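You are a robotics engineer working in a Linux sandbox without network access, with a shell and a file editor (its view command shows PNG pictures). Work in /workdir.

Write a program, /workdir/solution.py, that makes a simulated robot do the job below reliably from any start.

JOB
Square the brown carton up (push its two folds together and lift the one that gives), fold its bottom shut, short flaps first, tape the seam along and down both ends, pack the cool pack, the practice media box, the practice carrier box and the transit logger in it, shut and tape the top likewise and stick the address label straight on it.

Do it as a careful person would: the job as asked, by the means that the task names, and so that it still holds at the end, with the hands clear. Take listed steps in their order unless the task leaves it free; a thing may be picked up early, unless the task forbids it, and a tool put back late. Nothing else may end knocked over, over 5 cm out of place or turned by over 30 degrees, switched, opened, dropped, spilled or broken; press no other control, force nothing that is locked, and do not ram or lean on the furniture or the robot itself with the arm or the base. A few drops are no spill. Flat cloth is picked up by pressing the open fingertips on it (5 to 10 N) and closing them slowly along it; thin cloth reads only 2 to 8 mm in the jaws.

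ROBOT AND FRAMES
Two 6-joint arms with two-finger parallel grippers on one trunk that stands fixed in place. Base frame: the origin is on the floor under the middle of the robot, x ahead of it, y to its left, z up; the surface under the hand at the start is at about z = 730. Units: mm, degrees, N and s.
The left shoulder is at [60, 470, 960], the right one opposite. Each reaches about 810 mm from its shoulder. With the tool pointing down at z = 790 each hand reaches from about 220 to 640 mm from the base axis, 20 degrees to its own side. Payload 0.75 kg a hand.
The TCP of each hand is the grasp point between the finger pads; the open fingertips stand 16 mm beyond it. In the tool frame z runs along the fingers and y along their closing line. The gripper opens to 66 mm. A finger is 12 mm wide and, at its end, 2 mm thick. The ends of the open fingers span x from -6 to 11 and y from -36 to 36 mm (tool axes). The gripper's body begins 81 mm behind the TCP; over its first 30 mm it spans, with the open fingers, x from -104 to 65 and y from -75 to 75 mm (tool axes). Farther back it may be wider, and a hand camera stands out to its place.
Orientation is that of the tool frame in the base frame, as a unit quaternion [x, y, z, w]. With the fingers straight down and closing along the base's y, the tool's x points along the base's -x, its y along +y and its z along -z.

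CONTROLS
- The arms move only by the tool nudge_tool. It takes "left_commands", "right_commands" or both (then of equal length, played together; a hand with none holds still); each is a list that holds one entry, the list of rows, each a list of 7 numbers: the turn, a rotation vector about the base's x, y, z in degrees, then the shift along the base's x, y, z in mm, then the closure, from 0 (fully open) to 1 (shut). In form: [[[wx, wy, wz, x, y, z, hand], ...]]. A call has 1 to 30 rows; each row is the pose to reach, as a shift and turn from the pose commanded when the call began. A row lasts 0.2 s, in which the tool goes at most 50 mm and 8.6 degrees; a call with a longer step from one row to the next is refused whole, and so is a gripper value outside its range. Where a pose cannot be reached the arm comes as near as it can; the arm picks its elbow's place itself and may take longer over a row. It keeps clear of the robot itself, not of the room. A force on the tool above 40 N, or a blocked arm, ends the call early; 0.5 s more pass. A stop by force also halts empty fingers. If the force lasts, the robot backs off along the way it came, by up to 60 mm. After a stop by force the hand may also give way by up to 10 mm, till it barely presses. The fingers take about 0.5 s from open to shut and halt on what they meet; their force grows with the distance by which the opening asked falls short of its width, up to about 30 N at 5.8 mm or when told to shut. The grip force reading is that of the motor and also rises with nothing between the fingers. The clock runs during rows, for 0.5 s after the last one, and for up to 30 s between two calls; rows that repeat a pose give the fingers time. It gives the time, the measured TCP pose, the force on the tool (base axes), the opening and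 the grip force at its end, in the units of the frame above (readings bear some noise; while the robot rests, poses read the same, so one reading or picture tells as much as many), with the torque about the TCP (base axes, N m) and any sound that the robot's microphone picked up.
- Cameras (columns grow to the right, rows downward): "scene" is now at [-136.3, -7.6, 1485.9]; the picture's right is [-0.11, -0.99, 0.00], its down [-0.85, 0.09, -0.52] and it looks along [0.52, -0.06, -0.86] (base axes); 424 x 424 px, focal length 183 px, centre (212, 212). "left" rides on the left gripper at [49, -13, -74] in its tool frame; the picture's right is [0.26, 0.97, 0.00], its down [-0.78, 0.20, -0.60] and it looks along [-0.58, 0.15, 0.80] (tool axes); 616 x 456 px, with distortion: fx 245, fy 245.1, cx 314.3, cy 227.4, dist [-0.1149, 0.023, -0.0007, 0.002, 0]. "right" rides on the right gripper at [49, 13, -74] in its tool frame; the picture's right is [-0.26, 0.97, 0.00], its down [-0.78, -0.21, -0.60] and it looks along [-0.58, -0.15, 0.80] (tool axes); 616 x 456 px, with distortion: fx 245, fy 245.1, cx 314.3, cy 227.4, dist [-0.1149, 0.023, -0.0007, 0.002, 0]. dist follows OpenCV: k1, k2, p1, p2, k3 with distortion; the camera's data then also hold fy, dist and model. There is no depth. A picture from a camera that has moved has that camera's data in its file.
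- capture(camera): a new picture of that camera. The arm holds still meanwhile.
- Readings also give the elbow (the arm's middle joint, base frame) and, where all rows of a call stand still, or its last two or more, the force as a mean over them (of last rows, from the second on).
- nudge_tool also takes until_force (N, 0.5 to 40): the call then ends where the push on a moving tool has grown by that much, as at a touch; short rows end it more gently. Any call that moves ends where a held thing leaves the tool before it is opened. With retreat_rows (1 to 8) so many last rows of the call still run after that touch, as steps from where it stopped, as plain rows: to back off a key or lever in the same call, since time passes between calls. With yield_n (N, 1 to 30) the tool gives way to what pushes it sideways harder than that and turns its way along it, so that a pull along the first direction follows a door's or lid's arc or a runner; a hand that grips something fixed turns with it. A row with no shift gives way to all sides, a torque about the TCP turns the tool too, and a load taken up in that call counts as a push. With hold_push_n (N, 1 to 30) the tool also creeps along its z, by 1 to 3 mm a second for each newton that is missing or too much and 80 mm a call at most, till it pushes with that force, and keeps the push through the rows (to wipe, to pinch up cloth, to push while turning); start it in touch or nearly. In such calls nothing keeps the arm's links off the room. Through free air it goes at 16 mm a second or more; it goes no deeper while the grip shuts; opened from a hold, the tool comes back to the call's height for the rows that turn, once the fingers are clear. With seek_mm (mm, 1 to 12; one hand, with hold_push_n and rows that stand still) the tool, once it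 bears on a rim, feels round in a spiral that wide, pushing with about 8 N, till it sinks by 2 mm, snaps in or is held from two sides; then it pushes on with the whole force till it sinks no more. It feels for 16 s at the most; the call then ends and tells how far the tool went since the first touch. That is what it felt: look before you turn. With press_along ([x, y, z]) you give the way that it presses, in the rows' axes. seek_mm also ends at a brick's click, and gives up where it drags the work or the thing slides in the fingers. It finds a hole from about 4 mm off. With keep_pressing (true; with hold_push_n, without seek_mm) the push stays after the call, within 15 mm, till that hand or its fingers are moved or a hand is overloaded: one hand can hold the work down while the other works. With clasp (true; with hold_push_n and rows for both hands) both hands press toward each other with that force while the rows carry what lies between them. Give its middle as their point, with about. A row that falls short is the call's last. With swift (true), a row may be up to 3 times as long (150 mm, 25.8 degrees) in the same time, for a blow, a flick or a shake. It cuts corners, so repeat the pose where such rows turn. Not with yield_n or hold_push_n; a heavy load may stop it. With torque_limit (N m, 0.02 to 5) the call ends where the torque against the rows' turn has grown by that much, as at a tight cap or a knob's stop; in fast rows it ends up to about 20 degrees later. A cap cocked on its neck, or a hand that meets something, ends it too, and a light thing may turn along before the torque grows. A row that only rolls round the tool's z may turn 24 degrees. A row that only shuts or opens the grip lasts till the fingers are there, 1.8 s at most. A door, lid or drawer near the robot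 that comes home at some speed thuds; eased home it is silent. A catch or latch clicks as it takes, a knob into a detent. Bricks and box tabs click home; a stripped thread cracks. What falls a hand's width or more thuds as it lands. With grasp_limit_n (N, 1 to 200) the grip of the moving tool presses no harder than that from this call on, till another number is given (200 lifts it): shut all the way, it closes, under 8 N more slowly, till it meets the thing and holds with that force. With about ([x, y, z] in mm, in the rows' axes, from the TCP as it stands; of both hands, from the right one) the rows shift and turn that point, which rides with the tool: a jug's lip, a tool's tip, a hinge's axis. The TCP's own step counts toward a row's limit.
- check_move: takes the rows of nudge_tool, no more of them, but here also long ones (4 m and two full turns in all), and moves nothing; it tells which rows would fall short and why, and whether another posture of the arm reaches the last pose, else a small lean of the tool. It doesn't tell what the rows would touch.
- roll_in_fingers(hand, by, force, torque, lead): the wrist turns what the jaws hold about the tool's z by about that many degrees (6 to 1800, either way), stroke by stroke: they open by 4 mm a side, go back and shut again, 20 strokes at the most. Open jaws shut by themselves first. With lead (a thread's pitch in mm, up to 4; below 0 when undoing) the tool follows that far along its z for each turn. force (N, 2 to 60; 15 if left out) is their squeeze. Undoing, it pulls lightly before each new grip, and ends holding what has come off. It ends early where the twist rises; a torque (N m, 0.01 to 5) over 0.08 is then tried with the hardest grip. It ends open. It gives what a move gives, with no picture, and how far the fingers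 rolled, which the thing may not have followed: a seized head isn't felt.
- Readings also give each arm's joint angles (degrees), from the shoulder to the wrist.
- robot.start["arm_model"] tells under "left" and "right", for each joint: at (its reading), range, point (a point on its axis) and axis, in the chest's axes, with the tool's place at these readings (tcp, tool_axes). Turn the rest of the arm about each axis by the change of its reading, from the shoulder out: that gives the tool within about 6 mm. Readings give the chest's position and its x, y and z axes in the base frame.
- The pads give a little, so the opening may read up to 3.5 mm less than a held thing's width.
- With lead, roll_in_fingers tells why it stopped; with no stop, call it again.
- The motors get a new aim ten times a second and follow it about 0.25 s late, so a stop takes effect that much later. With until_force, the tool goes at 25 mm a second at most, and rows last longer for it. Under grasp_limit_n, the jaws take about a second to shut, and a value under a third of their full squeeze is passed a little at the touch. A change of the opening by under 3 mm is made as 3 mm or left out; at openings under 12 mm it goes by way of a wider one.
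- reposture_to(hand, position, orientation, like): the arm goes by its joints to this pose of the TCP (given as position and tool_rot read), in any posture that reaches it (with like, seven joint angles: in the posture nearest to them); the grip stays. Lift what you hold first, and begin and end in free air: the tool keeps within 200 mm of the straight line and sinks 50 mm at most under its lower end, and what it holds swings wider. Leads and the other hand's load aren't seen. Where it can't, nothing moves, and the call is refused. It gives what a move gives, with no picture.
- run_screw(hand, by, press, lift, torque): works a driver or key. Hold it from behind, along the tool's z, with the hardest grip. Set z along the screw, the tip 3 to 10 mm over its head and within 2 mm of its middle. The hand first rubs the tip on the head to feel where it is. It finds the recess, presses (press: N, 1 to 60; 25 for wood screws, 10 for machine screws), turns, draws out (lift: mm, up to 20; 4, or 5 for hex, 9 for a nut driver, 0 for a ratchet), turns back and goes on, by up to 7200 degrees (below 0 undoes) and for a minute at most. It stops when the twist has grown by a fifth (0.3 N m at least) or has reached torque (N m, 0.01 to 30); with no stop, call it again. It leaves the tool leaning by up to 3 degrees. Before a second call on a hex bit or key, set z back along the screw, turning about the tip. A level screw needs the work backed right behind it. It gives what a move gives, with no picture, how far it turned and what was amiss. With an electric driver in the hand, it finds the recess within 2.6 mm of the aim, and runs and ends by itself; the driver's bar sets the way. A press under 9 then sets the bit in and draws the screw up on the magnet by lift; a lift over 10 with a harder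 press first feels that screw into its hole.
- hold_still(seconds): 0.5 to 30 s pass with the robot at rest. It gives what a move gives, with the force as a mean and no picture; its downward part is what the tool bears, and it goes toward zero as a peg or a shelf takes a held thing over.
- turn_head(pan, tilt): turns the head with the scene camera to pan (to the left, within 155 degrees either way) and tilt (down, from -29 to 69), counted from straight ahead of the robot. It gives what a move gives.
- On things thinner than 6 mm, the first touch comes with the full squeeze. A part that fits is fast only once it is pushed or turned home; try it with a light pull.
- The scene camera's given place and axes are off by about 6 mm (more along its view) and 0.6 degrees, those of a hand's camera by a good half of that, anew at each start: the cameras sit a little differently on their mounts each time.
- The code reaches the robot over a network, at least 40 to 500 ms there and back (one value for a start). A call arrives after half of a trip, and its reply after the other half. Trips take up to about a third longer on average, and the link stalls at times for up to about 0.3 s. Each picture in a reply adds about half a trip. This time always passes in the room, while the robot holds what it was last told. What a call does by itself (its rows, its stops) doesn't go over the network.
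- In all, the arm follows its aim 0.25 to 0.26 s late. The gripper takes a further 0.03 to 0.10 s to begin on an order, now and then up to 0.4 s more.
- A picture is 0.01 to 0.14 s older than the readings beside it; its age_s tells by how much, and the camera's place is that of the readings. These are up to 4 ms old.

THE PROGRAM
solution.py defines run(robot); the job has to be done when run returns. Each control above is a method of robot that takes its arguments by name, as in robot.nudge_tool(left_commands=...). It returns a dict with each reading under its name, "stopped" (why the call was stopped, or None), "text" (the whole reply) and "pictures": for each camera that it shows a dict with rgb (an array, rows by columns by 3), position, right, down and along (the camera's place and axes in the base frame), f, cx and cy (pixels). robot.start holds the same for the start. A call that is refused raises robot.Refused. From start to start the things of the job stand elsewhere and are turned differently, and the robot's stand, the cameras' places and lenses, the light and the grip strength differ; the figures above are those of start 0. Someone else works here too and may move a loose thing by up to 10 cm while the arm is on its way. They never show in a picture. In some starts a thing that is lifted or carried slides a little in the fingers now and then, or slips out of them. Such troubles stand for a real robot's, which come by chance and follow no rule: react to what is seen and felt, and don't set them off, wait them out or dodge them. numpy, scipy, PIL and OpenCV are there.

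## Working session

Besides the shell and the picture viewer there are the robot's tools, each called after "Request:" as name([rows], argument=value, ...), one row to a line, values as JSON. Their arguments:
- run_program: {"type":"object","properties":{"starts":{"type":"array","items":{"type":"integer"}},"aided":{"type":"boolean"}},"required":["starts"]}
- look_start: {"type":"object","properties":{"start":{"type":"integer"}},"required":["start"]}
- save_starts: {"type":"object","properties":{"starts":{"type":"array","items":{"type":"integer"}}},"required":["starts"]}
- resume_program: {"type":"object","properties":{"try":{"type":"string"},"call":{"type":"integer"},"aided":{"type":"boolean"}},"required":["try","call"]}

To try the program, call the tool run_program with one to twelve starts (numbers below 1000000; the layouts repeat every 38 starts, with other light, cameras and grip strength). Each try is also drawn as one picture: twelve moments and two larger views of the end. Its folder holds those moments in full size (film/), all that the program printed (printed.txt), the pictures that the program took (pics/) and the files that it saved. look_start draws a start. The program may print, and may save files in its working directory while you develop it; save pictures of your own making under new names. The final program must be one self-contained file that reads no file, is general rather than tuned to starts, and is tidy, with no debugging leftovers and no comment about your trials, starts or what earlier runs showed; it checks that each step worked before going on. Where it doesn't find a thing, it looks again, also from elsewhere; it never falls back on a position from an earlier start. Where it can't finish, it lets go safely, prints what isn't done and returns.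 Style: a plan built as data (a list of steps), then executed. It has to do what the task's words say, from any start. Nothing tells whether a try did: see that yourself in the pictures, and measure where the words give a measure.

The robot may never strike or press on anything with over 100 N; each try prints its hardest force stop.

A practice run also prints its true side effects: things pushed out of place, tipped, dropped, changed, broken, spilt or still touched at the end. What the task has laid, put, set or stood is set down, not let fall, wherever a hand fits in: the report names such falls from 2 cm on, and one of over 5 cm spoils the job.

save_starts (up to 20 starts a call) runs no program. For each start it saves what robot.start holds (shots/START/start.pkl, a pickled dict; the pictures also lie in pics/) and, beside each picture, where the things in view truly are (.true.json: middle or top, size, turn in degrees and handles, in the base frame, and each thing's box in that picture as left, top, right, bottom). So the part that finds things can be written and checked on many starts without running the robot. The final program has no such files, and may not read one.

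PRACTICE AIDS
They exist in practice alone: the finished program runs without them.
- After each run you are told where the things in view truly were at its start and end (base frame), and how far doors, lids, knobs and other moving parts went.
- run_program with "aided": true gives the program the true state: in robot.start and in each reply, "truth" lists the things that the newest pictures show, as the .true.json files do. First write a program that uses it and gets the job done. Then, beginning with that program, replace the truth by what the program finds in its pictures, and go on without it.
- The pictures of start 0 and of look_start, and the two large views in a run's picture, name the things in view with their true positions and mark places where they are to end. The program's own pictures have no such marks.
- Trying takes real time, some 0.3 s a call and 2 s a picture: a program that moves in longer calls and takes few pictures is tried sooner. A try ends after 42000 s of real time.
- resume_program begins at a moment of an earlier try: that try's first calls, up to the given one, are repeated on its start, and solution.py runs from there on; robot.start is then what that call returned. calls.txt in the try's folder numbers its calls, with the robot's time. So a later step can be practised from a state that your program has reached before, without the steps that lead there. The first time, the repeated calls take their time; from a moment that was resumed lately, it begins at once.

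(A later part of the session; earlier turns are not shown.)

```bash
cd /workdir && cat src/d_rig.py src/z_plan.py
```

```text
# ---------------------------------------------------------------- the robot

ROOM = Place(0, 0, 0)
TABLE_TOP = Block(ROOM, (0, -999, -99), (999, 999, 0))
STAND_PLATE = Block(ROOM, (-999, -595, 30), (180, 595, 103))


class Rig:
    """Moves the arms and takes pictures. A station is a dict that gives a Pose for each arm that is to move."""

    def __init__(self, robot):
        self.robot = robot
        self.left, self.right = self.arms = Arm("left"), Arm("right")
        self.cameras = {arm: Camera(arm.name, arm) for arm in self.arms}
        self.cameras["scene"] = Camera("scene")
        self.heard = ""
        self.reply = None
        self.read(robot.start)
        for arm in self.arms:
            arm.find_aim()
            arm.start_afresh(OPEN)

    def read(self, reply):
        self.reply = reply
        self.heard += "".join(f" {value}" for key, value in reply.items() if "sound" in key or "heard" in key)
        for arm in self.arms:
            arm.read(reply)

    def look(self, *cameras):
        cameras = [self.cameras[key] for key in cameras]
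        return [View(camera, self.robot.capture(camera=camera.name)["pictures"][camera.name]) for camera in cameras]

    def play(self, track, **options):
        """Send a track (for each row, each arm's aim and closure) to the robot."""
        while track:
            origin = {arm: arm.pose(arm.aim) for arm in track[0]}
            last, rows, sent = dict(origin), {arm: [] for arm in origin}, []
            while track and len(sent) < 30:
                poses = {arm: arm.pose(*order) for arm, order in track[0].items()}
                if any(norm(pose.p - last[arm].p) > 49 or norm(turn_of(pose.R @ last[arm].R.T)) > 8.4
                       for arm, pose in poses.items()):
                    track.insert(0, {arm: ((arm.aim + aim) / 2, grip) for arm, (aim, grip) in track[0].items()})
                    continue
                for arm, pose in poses.items():
                    row = (*turn_of(pose.R @ origin[arm].R.T), *(pose.p - origin[arm].p), pose.grip)
                    rows[arm].append([float(value) for value in row])
                    arm.aim = track[0][arm][0]
                last = poses
                sent.append(track.pop(0))
            self.read(self.robot.nudge_tool(**{arm.name + "_commands": [rows[arm]] for arm in rows}, **options))
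            stopped = self.reply["stopped"] or ""
            if stopped or "short by" in self.reply["text"]:
                self.read(self.robot.hold_still(seconds=0.5))
                for arm in self.arms:
                    arm.find_aim()
                losers = [arm for arm in self.arms if len(arm.carried) and f"{arm.name} hand): the held thing left" in stopped]
                for arm in losers:
                    arm.load, arm.carried = NO_LOAD
                done = np.argmin([sum(norm(aim - arm.aim) for arm, (aim, _) in row.items()) for row in sent])
                lack = max(norm(arm.pose(aim).p - arm.pose(arm.aim).p) for arm, (aim, _) in sent[done].items())
                if "the held thing left" in stopped and not losers:
                    track = sent[done:] + track
                elif lack < 15 and not stopped:
                    track = sent[done + 1:] + track
                else:
                    for arm in self.arms:
                        arm.start_afresh(arm.goal.grip)
                    kind = Overload if "force" in stopped and not losers else Trouble
                    raise kind(stopped.split(";")[0].split(" (the")[0] or "a pose was out of reach")

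    def move(self, *stations, speed=30.0, turn=6.0, hold=0, **options):
        """Go through the stations on straight lines, at speed mm and turn degrees a row at the most."""
        arms = [arm for arm in self.arms if any(arm in station for station in stations)]
        track = []
        for station in stations:
            legs = {arm: (arm.goal, station.get(arm, arm.goal)) for arm in arms}
            turns = {arm: turn_of(b.R @ a.R.T) for arm, (a, b) in legs.items()}
            rows = max(max(norm(b.p - a.p + 1.2 * (b.force - a.force)) / speed, norm(turns[arm]) / turn)
                       for arm, (a, b) in legs.items())
            for share in np.linspace(0, 1, int(rows + 0.999) + 1 + (rows < 0.001))[1:]:
                track.append({})
                for arm, (a, b) in legs.items():
                    pose = Pose(a.p + (b.p - a.p) * share, rotation(turns[arm] * share) @ a.R,
                                a.grip if b.grip is None else b.grip, a.force + (b.force - a.force) * share,
                                b.lever if b.force.any() else a.lever)
                    track[-1][arm] = arm.command(arm.joints(pose, arm.goal_q), pose)
        self.play(track + track[-1:] * hold, **options)

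    def settle(self, *arms, within=2.0, tries=3):
        """Take up what the soft joints have left of the last move. For hands in free air only."""
        for _ in range(tries):
            row = {}
            for arm in arms:
                if arm.miss() > within:
                    miss = np.clip(arm.goal_q - arm.q, -2, 2)
                    miss *= abs(miss) > 0.07
                    arm.bias = np.clip(arm.bias + miss, -2, 2)
                    arm.slack = np.where(miss * arm.slack < 0, 0.6 * np.sign(miss), arm.slack)
                    row[arm] = arm.command(arm.goal_q, arm.goal)
            if not row:
                return
            self.play([row])

    def ease(self, arm):
        """Stop pressing, and stay put."""
        arm.start_afresh(arm.goal.grip)
        arm.slack = np.zeros(6)
        self.move({arm: arm.goal})

    def bear_down(self, arm):
        """Press harder till the hand is as low as it should be. Gives what it still lacks."""
        for _ in range(3):
            lack = arm.now.p[2] - arm.goal.p[2]
            if lack > 3.5:
                self.move({arm: arm.goal._replace(force=arm.goal.force - Z * min(0.5 * lack, 2.5))})
        return arm.now.p[2] - arm.goal.p[2]

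    def route(self, arm, end, obstacles):
        """A way through joint space to end that keeps the hand off the obstacles and off the other hand."""
        other = self.arms[arm is self.left]
        other_hand = other.surface(other.goal)[::5]

        def clearance(q):
            points = arm.surface(arm.pose(q))
            between = np.linalg.norm(points[::5, None] - other_hand, axis=2).min() - 45
            gaps = between, STAND_PLATE.gap(points) - 25, *(block.gap(points) for block in [TABLE_TOP, *obstacles])
            return np.minimum(gaps, 30)

        def raised(q, by):
            return q - vec(0, by, 0, 0, 0, 0)

        def worst(way):
            return min((clearance(q) - enough).min()
                       for a, b in zip(way, way[1:]) for q in np.linspace(a, b, int(abs(a - b).max() / 7) + 3))

        start = arm.goal_q
        enough = np.minimum(clearance(start), clearance(end)) - 3
        rated = []
        for first, last in ((0, 0), (0, 12), (12, 0), (12, 12), (0, 25), (25, 0), (25, 25), (40, 40)):
            way = [start, raised(start, first), raised(end, last), end]
            rated.append((worst(way), way))
            if rated[-1][0] >= 0:
                break
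        return max(rated, key=lambda entry: entry[0])[1]

    def travel(self, station, obstacles, speed=42.0, turn=7.5):
        """Go to a station through joint space, round the obstacles."""
        ways = {}
        for arm, pose in station.items():
            way = self.route(arm, arm.joints(pose), obstacles)
            way = np.vstack([np.linspace(a, b, 25) for a, b in zip(way, way[1:])])
            poses = [arm.pose(q) for q in way]
            steps = [max(norm(a.p - b.p) / speed, norm(turn_of(a.R @ b.R.T)) / turn, abs(change).max() / 10, 1e-6)
                     for a, b, change in zip(poses, poses[1:], np.diff(way, axis=0))]
            ways[arm] = way, np.cumsum([0, *steps])
            arm.bias = arm.bias * 0.5
        rows = int(max(marks[-1] for _, marks in ways.values())) + 2
        pace = np.cumsum([min(1, 0.35 * min(row + 1, rows + 1 - row)) for row in range(rows + 1)])
        track = [{} for _ in pace]
        for arm, (way, marks) in ways.items():
            grip = arm.goal.grip if station[arm].grip is None else station[arm].grip
            for row, share in zip(track, pace / pace[-1]):
                q = vec(*(np.interp(share * marks[-1], marks, joint) for joint in way.T))
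                row[arm] = arm.command(q, arm.pose(q, grip))
        self.play(track)
        for arm in station:
            arm.refine_aim()


# ---------------------------------------------------------------- the plan

def stand_back(job):
    job.park(*job.rig.arms)


Step = namedtuple("Step", "name action arguments tries", defaults=((), 3))
PLAN = [
    Step("calibrate and find the things", survey),
    Step("open the flat carton", open_up, tries=5),
    Step("square it up", square_up),
    Step("stand it bottom up", stand_up),
    Step("fold the short bottom flaps", fold_short_flaps),
    Step("fold the far bottom flap", fold_far_flap),
    Step("fold the near bottom flap", fold_near_flap),
    Step("tape the bottom", tape_seam, tries=5),
    Step("turn the carton over", turn_over),
    Step("spread the top flaps", spread_flaps),
    Step("pack the cool pack", pack, (COOL_PACK, 50, 7, 0, -14)),
    Step("pack the practice media box", pack, (MEDIA_BOX, -55, 7, 25, 15)),
    Step("pack the practice carrier box", pack, (CARRIER_BOX, 50, 7 + COOL_PACK.height, 0, -14)),
    Step("pack the transit logger", pack, (LOGGER, -52, 7 + MEDIA_BOX.height, 25, 12)),
    Step("fold the short top flaps", fold_short_flaps),
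    Step("fold the far top flap", fold_far_flap),
    Step("fold the near top flap", fold_near_flap),
    Step("tape the top", tape_seam, tries=5),
    Step("stick the address label on", stick_label),
    Step("smooth the label down", smooth_label, tries=2),
    Step("take the hands clear", stand_back),
]


def let_go(job):
    """Put down what the hands hold and take them clear of the work."""
    rig = job.rig
    for arm, (thing, place, pose) in list(job.held.items()):
        if not len(arm.carried) or thing is not LABEL and arm.gap < 8:
            x, y, _ = ZERO if thing is LABEL else arm.now.p - pose.p
            job.places[thing] = place._replace(x=place.x + x, y=place.y + y)
            job.gun_fell |= thing is GUN
            arm.load, arm.carried = NO_LOAD
            del job.held[arm]
    grips = {arm: SHUT if arm in job.held else min(arm.goal.grip, closure(arm.gap + 12)) for arm in rig.arms}
    rig.move({arm: arm.now.gripping(grips[arm]) for arm in rig.arms}, speed=8)
    rig.move({arm: arm.goal.shifted(Z * 8 - arm.goal.R[:, 2] * 25) for arm in rig.arms}, speed=8)
    rig.move({arm: arm.goal.shifted(Z * np.clip(1000 - arm.goal.p[2], 0, 90) + Y * 25 * arm.side) for arm in rig.arms}, speed=15)
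    for arm, (thing, place, pose) in list(job.held.items()):
        if thing is GUN:
            put_gun_back(job)
        elif thing is not LABEL:
            job.travel({arm: pose.shifted(Z * 65).gripping(SHUT)}, speed=16, turn=4)
            set_down(job, arm, place, pose)
    job.park(*rig.arms)
    if job.gun_fell:
        fetch_fallen_gun(job)


def take_stock(job):
    """See what has become of the carton."""
    if job.box:
        job.box = job.box.fitted(job.rig.look("scene", *job.rig.arms), shear=4)[0]
        if not job.box.pitch and not job.held:
            inspect(job)


def succeeds(name, action, *arguments):
    try:
        action(*arguments)
    except Exception as trouble:  # whatever has gone wrong, the hands have to let go
        print(f"{name}: {trouble}")
        return False
    return True


def recover(job):
    if any(succeeds("letting go", let_go, job) for _ in range(3)):
        succeeds("looking again", take_stock, job)


def perform(job, step):
    for job.attempt in range(step.tries):
        if succeeds(step.name, step.action, job, *step.arguments):
            return True
        recover(job)
    return False


def run(robot):
    job = Job(robot)
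    for index, step in enumerate(PLAN):
        if not perform(job, step):
            succeeds("putting the label back", return_label, job)
            succeeds("standing back", stand_back, job)
            print("Not done:", "; ".join(step.name for step in PLAN[index:]))
            return
    print("Done.")
```

```bash
cd /workdir && cat src/a_base.py src/f_job.py
```

```text
"""Erect, fill, tape and label a carton with a two-armed robot. Units: mm, degrees, N."""
import contextlib
import itertools
from collections import namedtuple

import cv2
import numpy as np
from scipy.optimize import least_squares
from scipy.spatial.transform import Rotation


class Trouble(Exception):
    """A step did not turn out as it should."""


class Overload(Trouble):
    """The robot ended a move because of the force that it read."""


# ---------------------------------------------------------------- geometry

X, Y, Z = np.eye(3)
ZERO = np.zeros(3)
TABLE = 730.0
FINGER = 16.0
OPEN, SHUT = 0.0, 1.0


def vec(*values):
    return np.array(values, float)


def norm(v):
    return float(np.linalg.norm(v))


def unit(v):
    return np.asarray(v, float) / max(norm(v), 1e-9)


def cos_sin(angle):
    return np.cos(np.radians(angle)), np.sin(np.radians(angle))


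def bearing(y, x):
    return np.degrees(np.arctan2(y, x))


def rot_x(angle):
    c, s = cos_sin(angle)
    return np.array([[1, 0, 0], [0, c, -s], [0, s, c]])


def rot_y(angle):
    c, s = cos_sin(angle)
    return np.array([[c, 0, s], [0, 1, 0], [-s, 0, c]])


def rot_z(angle):
    c, s = cos_sin(angle)
    return np.array([[c, -s, 0], [s, c, 0], [0, 0, 1]])


def rotation(turn):
    return cv2.Rodrigues(np.radians(np.asarray(turn, float)))[0]


def turn_of(R):
    return np.degrees(Rotation.from_matrix(R).as_rotvec())


def frame(z, x):
    """Axes with the given z and an x as near as can be to the given one."""
    z = unit(z)
    y = unit(np.cross(z, x))
    return np.column_stack([np.cross(y, z), y, z])


def corners(low, high):
    return np.array(list(itertools.product(*zip(low, high))), float)


def skin(low, high, pitch=18):
    """Points spread over the surface of an axis-aligned block."""
    axes = [np.linspace(a, b, int(abs(b - a) / pitch) + 2) for a, b in zip(low, high)]
    points = np.array(list(itertools.product(*axes)))
    return points[(np.isclose(points, low) | np.isclose(points, high)).any(1)]


class Place(namedtuple("Place", "x y yaw z", defaults=(0.0,))):
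    """A level frame, z above the table."""

    @property
    def R(self):
        return rot_z(self.yaw)

    def world(self, points):
        return np.asarray(points, float) @ self.R.T + (self.x, self.y, TABLE + self.z)

    def local(self, points):
        return (points - self.world(ZERO)) @ self.R

    def tip(self, point, R, force=ZERO, grip=OPEN, finger=0):
        """The pose with the fingertips (or one finger's, -1 or 1) at a point, all given in this frame."""
        return self.pose(point, R, vec(0, 34 * finger, FINGER), force, grip)

    def pose(self, point, R, lever=ZERO, force=ZERO, grip=None):
        """The pose that brings the lever's end, which rides with the tool, to a point and pushes there."""
        return Pose(self.world(point - R @ lever), self.R @ R, grip, self.R @ force, lever)

    def toward(self, other, share):
        return Place(*(a + (b - a) * share for a, b in zip(self, other)))

    def aligned(self, other):
        """Turned by half turns, to lie most like the other."""
        return self._replace(yaw=self.yaw - 180 * round((self.yaw - other.yaw) / 180))

    def distance(self, other):
        return np.hypot(self.x - other.x, self.y - other.y) + 100 * np.radians(abs(self.aligned(other).yaw - other.yaw))


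class Block(namedtuple("Block", "place low high")):
    """An obstacle, given by two corners in a frame on the table."""

    def gap(self, points):
        local = self.place.local(points)
        outside = np.maximum(vec(*self.low) - local, local - self.high)
        return (np.linalg.norm(np.maximum(outside, 0), axis=1) + np.minimum(outside.max(1), 0)).min()


class Pose(namedtuple("Pose", "p R grip force lever", defaults=(None, ZERO, ZERO))):
    """A pose of the TCP, the closure, and the force that the tool is to exert at a point in tool axes."""

    @property
    def tip(self):
        return self.p + self.R[:, 2] * FINGER

    def shifted(self, shift):
        return Pose(self.p + shift, self.R, self.grip, ZERO, self.lever)

    def gripping(self, grip):
        return self._replace(grip=grip)


DOWN = frame(-Z, -X)


def sideways(arm, lean):
    """A hand that leans toward its own side, with its closing line along x."""
    return rot_x(-arm.side * lean) @ rot_z(90 * arm.side) @ DOWN


def closure(opening):
    return max(0.0, 1 - opening / 66)


# ---------------------------------------------------------------- one arm

UPPER_ARM, FOREARM, HAND, ELBOW_KINK = 305.9, 300.0, 199.7, 11.25
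JOINT_RANGE = np.array([[-175, 175], [-104, 70], [ELBOW_KINK + 5, 178], [-175, 175], [-105, 126], [-175, 175]])
JOINT_STIFFNESS = vec(70, 170, 190, 65, 90, 30)  # N m per radian
JOINT_FRICTION = vec(0.15, 0.72, 0.42, 0.33, 0.33, 0.25)  # degrees by which a moving joint trails
JOINT_SAG = vec(0, 0.13, 0.11, 0.5, 0.5, 1.3)  # degrees per N m of the arm's own weight
NO_LOAD = (0.0, ZERO), np.zeros((0, 3))
HAND_BODY = np.vstack([skin((-32, -75, -110), (32, 75, -81)), skin((-104, -22, -130), (-32, 22, -85)),
                       skin((32, -31, -100), (65, 31, -70)), skin((-35, -35, -235), (35, 35, -110), 40)])


def hand_points(grip):
    """Points on the hand's surface, in tool axes."""
    half = 33 * (1 - grip)
    sections = [(FINGER, -6, 11, 2.5), (-2, -12, 15, 8), (-20, -17, 20, 14), (-38, -23, 24, 19), (-58, -28, 28, 26)]
    fingers = [(x, side * (half + y), z) for z, back, front, thick in sections
               for x in (back, 2, front) for y in (0, thick) for side in (1, -1)]
    return np.vstack([fingers, HAND_BODY])


class Arm:
    """Kinematics, calibration and servo model of one arm. Its joint angles and poses are the true ones."""

    def __init__(self, name):
        self.name = name
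        self.side = 1 if name == "left" else -1
        self.shoulder = self.given_shoulder = vec(60, 470 * self.side, 960)
        self.tilt = np.eye(3)
        self.encoder_error = np.zeros(6)
        self.slack = np.zeros(6)
        self.bias = np.zeros(6)
        self.load, self.carried = NO_LOAD  # weight and where it acts, and points on the carried thing, in tool axes
        self.q = self.now = self.gap = self.wrench = None  # as measured
        self.goal = self.goal_q = None  # as wanted
        self.drive = self.aim = None  # as told to the motors, without and with the allowance for friction
        self.doubt = 1.0  # how far the aim is in doubt, from 0 to 1

    def chain(self, q):
        """The TCP's position and axes, and each joint's axis and a point on it."""
        s = -self.side
        waist = self.tilt @ rot_z(s * q[0])
        forearm = waist @ rot_y(q[1] + q[2])
        rolled = forearm @ rot_z(s * q[3])
        R = rolled @ rot_y(q[4]) @ rot_z(s * q[5])
        elbow = self.shoulder + (waist @ rot_y(q[1] + ELBOW_KINK))[:, 2] * UPPER_ARM
        wrist = elbow + forearm[:, 2] * FOREARM
        axes = np.array([s * Z, waist[:, 1], waist[:, 1], s * forearm[:, 2], rolled[:, 1], s * R[:, 2]])
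        return wrist + R[:, 2] * HAND, R, axes, np.array([self.shoulder, self.shoulder, elbow, elbow, wrist, wrist])

    def pose(self, q, grip=None):
        return Pose(*self.chain(q)[:2], grip)

    def joints(self, pose, near=None):
        """Joint angles for a pose: the wrist bent its usual way, or whichever way lies nearer to near."""
        s = -self.side
        wrist = (pose.p - pose.R[:, 2] * HAND - self.shoulder) @ self.tilt
        waist = bearing(wrist[1], wrist[0])
        cosine = (wrist @ wrist - UPPER_ARM ** 2 - FOREARM ** 2) / (2 * UPPER_ARM * FOREARM)
        elbow = np.degrees(np.arccos(np.clip(cosine, -1, 0.985)))
        c, n = cos_sin(elbow)
        lean = bearing(np.hypot(*wrist[:2]), wrist[2]) - bearing(FOREARM * n, UPPER_ARM + FOREARM * c)
        M = (self.tilt @ rot_z(waist) @ rot_y(lean + elbow)).T @ pose.R
        bend = np.degrees(np.arccos(np.clip(M[2, 2], -1, 1)))
        ways = [vec(s * waist, lean - ELBOW_KINK, elbow + ELBOW_KINK, s * bearing(w * M[1, 2], w * M[0, 2]),
                    w * bend, s * bearing(w * M[2, 1], -w * M[2, 0])) for w in (1, -1)]
        return ways[0] if near is None else min(ways, key=lambda q: abs(q - near).sum())

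    def margin(self, q):
        """Degrees to the nearest joint limit, or to a stretched arm."""
        read = q - self.encoder_error
        return min((read - JOINT_RANGE[:, 0]).min(), (JOINT_RANGE[:, 1] - read).min(), q[2] - ELBOW_KINK - 16)

    def give(self, q, force=ZERO, lever=ZERO):
        """How far the motors' aims must lie beyond q to bear the arm and its load and to exert the force."""
        p, R, axes, pivots = self.chain(q)
        shoulder, elbow, wrist = pivots[::2]

        def torque(point, push):
            return (np.cross(point - pivots, push) * axes).sum(1) / 1000

        masses = ((1, 0.79, shoulder + 0.74 * (elbow - shoulder)), (3, 0.73, elbow + 0.62 * (wrist - elbow)),
                  (5, 0.91, wrist + R @ vec(-16, 0, 93)))
        weight = sum(torque(point, Z * 9.81 * mass) * (np.arange(6) <= joint) for joint, mass, point in masses)
        effort = torque(p + R @ lever, force) + torque(p + R @ self.load[1], Z * self.load[0])
        return JOINT_SAG * weight + np.degrees(effort / JOINT_STIFFNESS)

    def mounted(self, p, R):
        """A pose as the robot gives it, moved along with the error of the arm's mount."""
        return Pose(self.shoulder + self.tilt @ (p - self.given_shoulder), self.tilt @ R)

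    def read(self, reply):
        pose = self.mounted(reply[self.name + "_position"], Rotation.from_quat(reply[self.name + "_tool_rot"]).as_matrix())
        self.q = self.joints(pose, np.delete(vec(*reply[self.name + "_joint angles"]), 2)) + self.encoder_error
        self.gap = reply[self.name + "_finger_gap"]
        self.now = self.pose(self.q, closure(self.gap))
        self.wrench = vec(*reply[self.name + "_ft_force"], *reply[self.name + "_moment"])

    def find_aim(self):
        """Work out the motors' present aims from the torque that they make."""
        p, _, axes, pivots = self.chain(self.q - self.encoder_error)
        torque = ((np.cross(p - pivots, self.wrench[:3]) / 1000 + self.wrench[3:]) * axes).sum(1)
        unloaded = self.give(self.q, -Z * self.load[0], self.load[1])
        self.aim = self.q - self.encoder_error + unloaded - np.degrees(torque / JOINT_STIFFNESS)
        self.bias, self.doubt = np.zeros(6), 0.9

    def refine_aim(self):
        """After a long move through free air, what the arm has missed tells where its aim truly is."""
        self.aim = self.aim + self.doubt * np.clip(self.q - self.goal_q - self.bias, -2, 2)
        self.doubt = max(self.doubt / (1 + self.doubt), 0.1)

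    def start_afresh(self, grip):
        self.goal, self.goal_q = self.now.gripping(grip), self.q
        self.drive = self.q - self.encoder_error + self.give(self.q)

    def command(self, q, pose):
        """The motors' aims and the closure that bring the arm to q and have it do what the pose says."""
        drive = q - self.encoder_error + self.give(q, pose.force, pose.lever)
        self.slack = np.clip(self.slack + (drive - self.drive) / 0.15, -1, 1)
        self.drive, self.goal, self.goal_q = drive, pose, q
        return np.clip(drive + self.slack * JOINT_FRICTION + self.bias, *JOINT_RANGE.T), pose.grip

    def miss(self):
        """How far the fingertips and the carried thing are from where they should be."""
        points = np.vstack([corners((0, -35, FINGER), (0, 35, FINGER)), self.carried])
        return np.linalg.norm(points @ (self.now.R - self.goal.R).T + self.now.p - self.goal.p, axis=1).max()

    def surface(self, pose):
        """Points on the hand and on what it carries."""
        return np.vstack([hand_points(pose.grip or OPEN), self.carried]) @ pose.R.T + pose.p


# ---------------------------------------------------------------- what is known, and keeping it up to date

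LEAFLET_ZONE = Block(ROOM, (665, -420, 0), (999, 330, 275))
CALIBRATION_POSTURES = (((55, 10, 60, 5, 80, 45), (50, -10, 60, -20, 85, 95)),
                        ((50, -10, 125, -40, 45, -20), (60, -5, 140, -95, 70, 45)),
                        ((35, 5, 70, 0, 65, -10), (55, 0, 130, -65, 60, 60)),
                        ((15, -20, 125, 45, 35, -10), (40, 15, 70, -20, 45, 55)),
                        ((-10, -20, 110, 70, 80, 15), (10, -15, 80, 0, 70, 25)),
                        ((-5, 5, 60, 55, 105, 20), (10, -25, 120, 55, 70, 20)))
LOOKOUTS = {"left": (((330, 380, 1080), (430, 280, 740)), ((400, 290, 1100), (470, 110, 740)), ((380, 520, 1060), (400, 450, 740))),
            "right": (((330, -470, 1080), (420, -440, 760)), ((400, -380, 1100), (450, -260, 740)), ((360, -620, 1060), (380, -580, 780)))}


class Job:
    """The robot, and where the things are."""

    def __init__(self, robot):
        self.rig = Rig(robot)
        self.places = {}
        self.box = None
        self.held = {}  # for each arm that holds something, how to put it down again
        self.moved_aside = set()
        self.attempt = 0
        self.slant = 26.5  # at which the end walls of the half opened carton are thought to stand
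        self.taped = False  # whether tape holds the upper flaps shut
        self.gun_fell = False
        self.heap = 0  # how much higher than planned things may lie in the carton
        self.flat_spot = self.folding_spot = self.table_edge = self.gun_home = self.gun = None

    def obstacles(self, but=None):
        blocks = [block for thing, place in self.places.items() if thing is not but for block in thing.blocks(place)]
        return [LEAFLET_ZONE, *blocks] + ([self.box.block()] if self.box else [])

    def travel(self, station, **pace):
        self.rig.travel(station, self.obstacles(), **pace)

    def park(self, *arms, lookout=0):
        poses = {arm: camera_at(arm, *np.array(LOOKOUTS[arm.name][lookout]), Y * arm.side) for arm in arms}
        self.travel({arm: pose.gripping(SHUT if arm in self.held else OPEN) for arm, pose in poses.items()})

    def find(self, thing, *arms, retreat=()):
        """Look for a thing from where the hands are and, if need be, from elsewhere."""
        for lookout in (None, 1, 2, 0):
            if lookout == 1:
                self.rig.move(*retreat, speed=20)
            if lookout is not None:
                self.park(*arms, lookout=lookout)
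            place = locate(thing, self.rig.look("scene", *arms), self.places.get(thing))
            if place:
                self.places[thing] = place
                return place
        raise Trouble(f"the {thing.name} is not to be seen")

    def see_box(self, **steps):
        box, agreement = self.box.fitted(self.rig.look("scene", *(arm for arm in self.rig.arms if arm not in self.held)), **steps)
        if agreement < 0.78:
            raise Trouble("the carton does not stand as it should")
        self.box = box
        return box

    def approach(self, thing, *stations, within=2.0, **steps):
        """Go up to a thing (None is the opened carton) by way of stations, each a function of the thing's place.

        The thing is looked at from each station. If it has been moved, the hands go back and begin anew.
        """
        for _ in range(5):
            trail = []
            for station in stations:
                before = self.places[thing] if thing else self.box
                poses = station(before)
                if trail:
                    self.rig.move(poses, speed=20 if len(trail) == 1 else 10)
                else:
                    self.travel(poses)
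                now = self.find(thing, *poses, retreat=trail[::-1]) if thing else self.see_box(**steps)
                there = all(norm(arm.goal.p - pose.p) < 20 for arm, pose in poses.items())
                if not there or Place(*now[:3]).distance(Place(*before[:3])) > (12 if trail else 25):
                    break
                if trail:
                    if any(arm.miss() > 12 for arm in poses):
                        raise Trouble("something is in the hands' way")
                    self.rig.settle(*poses, within=within, tries=2)
                trail.append(poses)
            else:
                return now
            if there:
                self.rig.move(*trail[::-1], speed=20)
        raise Trouble("things keep moving")


def survey(job):
    rig = job.rig
    views = rig.look(*rig.arms)
    for postures in CALIBRATION_POSTURES:
        rig.travel({arm: arm.pose(vec(*q), OPEN) for arm, q in zip(rig.arms, postures)}, [])
        views += rig.look(*rig.arms)
    half_view = bearing(200, rig.robot.start["pictures"]["scene"]["f"])
    rig.read(rig.robot.turn_head(pan=-5, tilt=float(71 - half_view)))  # the lens resolves best near its edge
    job.park(*rig.arms)
    views += rig.look("scene", *rig.arms)
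    if calibrate(list(rig.cameras.values()), views) > 0.6:
        raise Trouble("the cameras do not agree")
    for arm in rig.arms:
        arm.read(rig.reply)
        arm.start_afresh(OPEN)
    for view in views[-3:]:
        view.camera.white = table_colour(view)
    for thing, arm in [(FLAT, rig.left), (GUN, rig.right), (LABEL, rig.right), *((item, rig.left) for item in ITEMS)]:
        job.places[thing] = locate(thing, [view for view in views[-3:] if view.camera.arm in (arm, None)]) or job.find(thing, arm)
    choose_spots(job)


def choose_spots(job):
    job.gun_home = job.places[GUN]
    roll = job.gun_home.world(GUN_HUB)
    job.flat_spot = Place(390, max(roll[1] + 363, -45), 0)
    job.folding_spot = Place(365, max(job.flat_spot.y - 25, -40), 3)
    job.table_edge = max(job.places[item].y + item.width / 2 for item in ITEMS) + 35


# ---------------------------------------------------------------- handling the things to pack

Grasp = namedtuple("Grasp", "turn lean offset")  # about the vertical, about the closing line, and along the item


def hand_on(item, place, grasp, roll=0.0):
    R = rot_y(roll) @ rot_x(-grasp.lean) @ rot_z(-90) @ DOWN
    point = (-FINGER * R[0, 2], grasp.offset, min(max(item.height, 22), 32))
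    return place._replace(yaw=place.yaw + grasp.turn).pose(point, R, grip=closure(item.width + 18))


def easiest(job, item, choices):
    """Of pairs of place and grasp, the one that leaves the left hand most room: that room, the pair, the hand's pose."""
    arm, blocks, rated = job.rig.left, job.obstacles(but=item), []
    for (place, grasp), roll in itertools.product(choices, (0, 12, -12)):
        pose = hand_on(item, place, grasp, roll)
        points = hand_points(pose.grip) @ pose.R.T + pose.p
        reach = min(min(arm.margin(q), q[4] - 14) for q in (arm.joints(pose), arm.joints(pose.shifted(Z * 75)))) - 3
        room = min(8, reach, STAND_PLATE.gap(points) - 28, *(block.gap(points) + 3 for block in blocks))
        rated.append((room - 0.3 * abs(roll) - 0.05 * abs(grasp.lean) + 0.01 * reach, room, place, grasp, pose))
    return max(rated, key=lambda entry: entry[0])[1:]


def pick(job, item, grasps):
    """Take an item off the table with the left hand. Gives the grasp used."""
    rig, arm = job.rig, job.rig.left
    first = grasp = None

    def above(place):
        nonlocal first, grasp
        _, first, grasp, pose = easiest(job, item, [(place, choice) for choice in grasps])
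        return {arm: pose.shifted(Z * 75)}

    def lower(by):
        return lambda place: {arm: easiest(job, item, [(place.aligned(first), grasp)])[3].shifted(Z * by)}

    place = job.approach(item, above, lower(32), lower(0))
    pose = arm.goal
    rig.move({arm: pose.gripping(SHUT)}, hold=4, grasp_limit_n=10)
    check_hold(arm, item)
    del job.places[item]
    job.held[arm] = item, place, pose
    arm.carried = (place.world(corners(*item.bulk[0])) - pose.p) @ pose.R
    arm.load = (1.0, ZERO)
    rig.move({arm: arm.goal.shifted(Z * 75)}, speed=15)
    check_hold(arm, item)
    return grasp


def check_hold(arm, item):
    if not -6 < arm.gap - item.width < 4:
        raise Trouble(f"the {item.name} is not squarely in the fingers")


def set_down(job, arm, place, pose):
    """Lower what the hand holds onto its place from just above the pose, let go and rise."""
    rig = job.rig
    rig.move({arm: pose.shifted(Z * 14).gripping(SHUT)}, speed=14)
    rig.settle(arm, tries=2)
    with contextlib.suppress(Overload):
        rig.move({arm: pose.gripping(SHUT)}, speed=5)
    job.places[job.held.pop(arm)[0]] = place
    arm.load, arm.carried = NO_LOAD
    rig.move({arm: arm.goal.gripping(pose.grip)}, hold=2, grasp_limit_n=200)
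    rig.move({arm: pose.shifted(Z * 75)}, speed=18)


def footprint(item, place):
    return place.world(skin(*item.bulk[0], pitch=25))


def move_aside(job, item, keep_clear):
    """Put an item on a free and handy part of the table."""
    others = job.obstacles(but=item)

    def room(place):
        points = footprint(item, place)
        gaps = [min(block.gap(points) for block in others) - 18, min(block.gap(points) for block in keep_clear),
                job.table_edge - points[:, 1].max(), points[:, 0].min() - 270]
        return min(*gaps, 20) + 0.1 * min(gaps[0], 40) - 0.01 * abs(place.x - 420)

    spots = itertools.product(range(310, 571, 20), range(230, int(job.table_edge), 15), (0, 45, 90, 135))
    spots = sorted(itertools.starmap(Place, spots), key=room)[-4:]
    grasp = pick(job, item, [Grasp(turn, lean, 0) for turn in (90, -90) for lean in (0, 15, -15, 30, -30)])
    _, spot, _, pose = easiest(job, item, [(spot._replace(yaw=spot.yaw + turn), grasp) for spot in spots for turn in (0, 180)])
    job.travel({job.rig.left: pose.shifted(Z * 65).gripping(SHUT)}, speed=30)
    check_hold(job.rig.left, item)
    set_down(job, job.rig.left, spot, pose)
    job.moved_aside.add(item)


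def working_room(job):
    """Where the carton and the left hand need to be."""
    y = job.flat_spot.y
    return [Block(ROOM, (0, -300, -50), (540, max(y + 175, 200), 300)), Block(ROOM, (0, -300, 28), (500, y + 310, 300)),
            Block(ROOM, (305, -300, 16), (420, job.folding_spot.y + 275, 300))]


def clear_room(job):
    keep_clear = working_room(job) + [Block(place, (-135, -258, -50), (135, 120, 99)) for place in sliding_way(job)[1:]]
    for item in sorted(ITEMS, key=lambda item: -item.height):
        depth = -min(block.gap(footprint(item, job.places[item])) for block in keep_clear)
        if depth > (25 if item in job.moved_aside else 4):
            move_aside(job, item, keep_clear)


def pack(job, item, y, floor, lean, offset):
    """Put an item into the carton, y along it and floor above the table."""
    rig, arm = job.rig, job.rig.left
    grasps = [Grasp(turn, lean, offset) for turn in (90, -90)]
    if job.attempt and (job.box.holds(job.places[item], 22) or job.box.holds(job.find(item, arm))):
        del job.places[item]
        job.heap = 14
        return
    floor += job.heap
    if easiest(job, item, [(job.places[item], grasp) for grasp in grasps])[0] < 0:
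        move_aside(job, item, working_room(job)[:1])
    pick(job, item, grasps)

    def berth(box):
        return Place(*box.middle.world((0, y, 0))[:2], box.yaw, floor)

    def inside(box, lift=0.0, tip=0.0):
        pose = hand_on(item, berth(box), Grasp(0, lean + tip, offset))
        return pose.shifted(Z * lift).gripping(SHUT) if lift else pose

    over = 222 - floor
    box = job.approach(None, lambda box: {arm: inside(box, over, 12)}, near=8, far=8)
    check_hold(arm, item)
    rig.move({arm: inside(box, over - 45, 4)}, speed=20)
    rig.settle(arm)
    rig.move({arm: inside(box, 60)}, speed=20)
    pose = inside(box)
    set_down(job, arm, berth(box), pose)
    rig.move({arm: inside(box, over - 45, 4).gripping(pose.grip)}, {arm: inside(box, over, 12).gripping(pose.grip)})
    del job.places[item]
```

```bash
cd /workdir && cat dev/rl.py && python3 dev/rl.py 113 | cut -c1-220 | head -60; cat dev/tq.sh; cat dev/ed.py; grep -n "GUN" src/e_see.py
```

```text
import glob,re,sys
from collections import defaultdict
import numpy as np
T=defaultdict(list)
for r in sys.argv[1:]:
  for f in sorted(glob.glob('/workdir/runs/%s_start*/log.txt'%r)):
    L=open(f).read().split('\n'); py=None
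    for i,l in enumerate(L):
        m=' m roll:' in l and re.search(r' r\[[^]]*\]e\[([^]]*)\]g(\d+)(?:F\[([^]]*)\])?(.*) roller\[([^]]*)\]',l)
        if m:
            y=int(m[5].split()[1]); t=re.search(r'gun \[(.*?)\].*T\[(.*)\]',L[i+1])
            if py is not None and 12<y-py<30: T[(y+10)//20*20].append((*map(int,m[1].split()),int(m[5].split()[2]),'rip' in m[4],int(t[2].split()[4]) if t else np.nan,np.linalg.norm(list(map(int,m[3].split()))) if m[3] else 20))
            py=y
for k in sorted(T):
    A=np.array(T[k],float); print(k,len(A),'rip %.2f'%A[:,4].mean(),'e',A[:,:3].mean(0).round(1),'z %.1f'%A[:,3].mean(),'twist %.1f'%np.nanmean(A[:,5]),'Fmax %.0f'%A[:,6].max(),'| miss ez',A[A[:,4]==0,2].astype(int).tolist()[:24])
-80 28 rip 0.75 e [ 1.3 -0.7 -2.1] z 10.9 twist -1.3 Fmax 20 | miss ez [-1, -2, -2, -1, -1, -1, -1]
-60 29 rip 0.76 e [ 1.1 -0.6 -1.3] z 10.5 twist -1.3 Fmax 20 | miss ez [-1, -1, -3, -1, -2, -1, -1]
-40 27 rip 0.74 e [ 1.  -0.2 -0.6] z 11.9 twist -0.9 Fmax 20 | miss ez [0, -3, -1, -4, 0, 0, 0]
-20 37 rip 0.89 e [ 1.3 -0.  -0.3] z 10.9 twist -0.3 Fmax 20 | miss ez [0, -1, -5, 0]
0 41 rip 0.80 e [ 1.1  0.5 -0.2] z 11.0 twist -0.1 Fmax 20 | miss ez [0, 0, 0, 0, 0, 0, 0, 0]
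20 30 rip 0.87 e [ 1.1  0.8 -0.6] z 10.7 twist 0.3 Fmax 20 | miss ez [0, 0, -5, -1]
40 32 rip 0.88 e [ 0.8  0.7 -1.2] z 10.6 twist 0.5 Fmax 20 | miss ez [-2, -1, -6, -1]
60 29 rip 0.86 e [ 0.6  1.1 -2.8] z 10.5 twist 1.2 Fmax 20 | miss ez [-5, -5, -4, -3]
80 29 rip 0.79 e [ 0.   1.3 -5.7] z 9.4 twist 2.5 Fmax 20 | miss ez [-7, -6, -10, -9, -7, -6]
100 28 rip 0.75 e [-0.8  3.1 -6.9] z 9.4 twist nan Fmax 20 | miss ez [-9, -8, -6, -11, -8, -6, -6]
#!/bin/bash
# usage: tq.sh RUN fromcall tocall
awk -v a=$2 -v b=$3 '/^[0-9]/{on=($1>=a&&$1<=b)} on' /workdir/runs/$1/log.txt | grep -v "^  box" | sed -E 's/^([0-9]+) [0-9]+ [mst] ([a-z_]+):[0-9]*([0-9]{2}) l\[[^r]*r\[[^]]*\]/\1 \2:\3 /; s/T\[([0-9 -]*)\] p.*/B[\1]/; s/b\[[^]]*\]//; s/  +/ /g' | awk '{printf "%s%s", (/^ /?"":"\n"), $0}' | sed -E 's/gun \[([^]]*)\] \[[^]]*\]/gun(\1)/' | cut -c1-${4:-170}; echo
def sub(f,*pairs):
    f='/workdir/'+f; s=open(f).read()
    for a,b in zip(pairs[::2],pairs[1::2]):
        assert s.count(a)==1,(f,a,s.count(a)); s=s.replace(a,b)
    open(f,'w').write(s)
def between(f,a,b,new):
    f='/workdir/'+f; s=open(f).read(); assert s.count(a)==1,(a,s.count(a)); i=s.index(a); j=s.index(b,i+1) if b else len(s)
    open(f,'w').write(s[:i]+new+s[j:])
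247:GUN_HUB = 126, 26.5, 55
248:GUN = Thing("tape gun", [Part("shiny blue", 1, disc(*GUN_HUB, 36)), Part("blue", 1, cuboid(-59, 64, -9, 9, 16, 43))],/workdir/dev/rl.py:15: RuntimeWarning: Mean of empty slice
  A=np.array(T[k],float); print(k,len(A),'rip %.2f'%A[:,4].mean(),'e',A[:,:3].mean(0).round(1),'z %.1f'%A[:,3].mean(),'twist %.1f'%np.nanmean(A[:,5]),'Fmax %.0f'%A[:,6].max(),'| miss ez',A[A[:,4]==0,2].astype(int).tolist()[:24])
```

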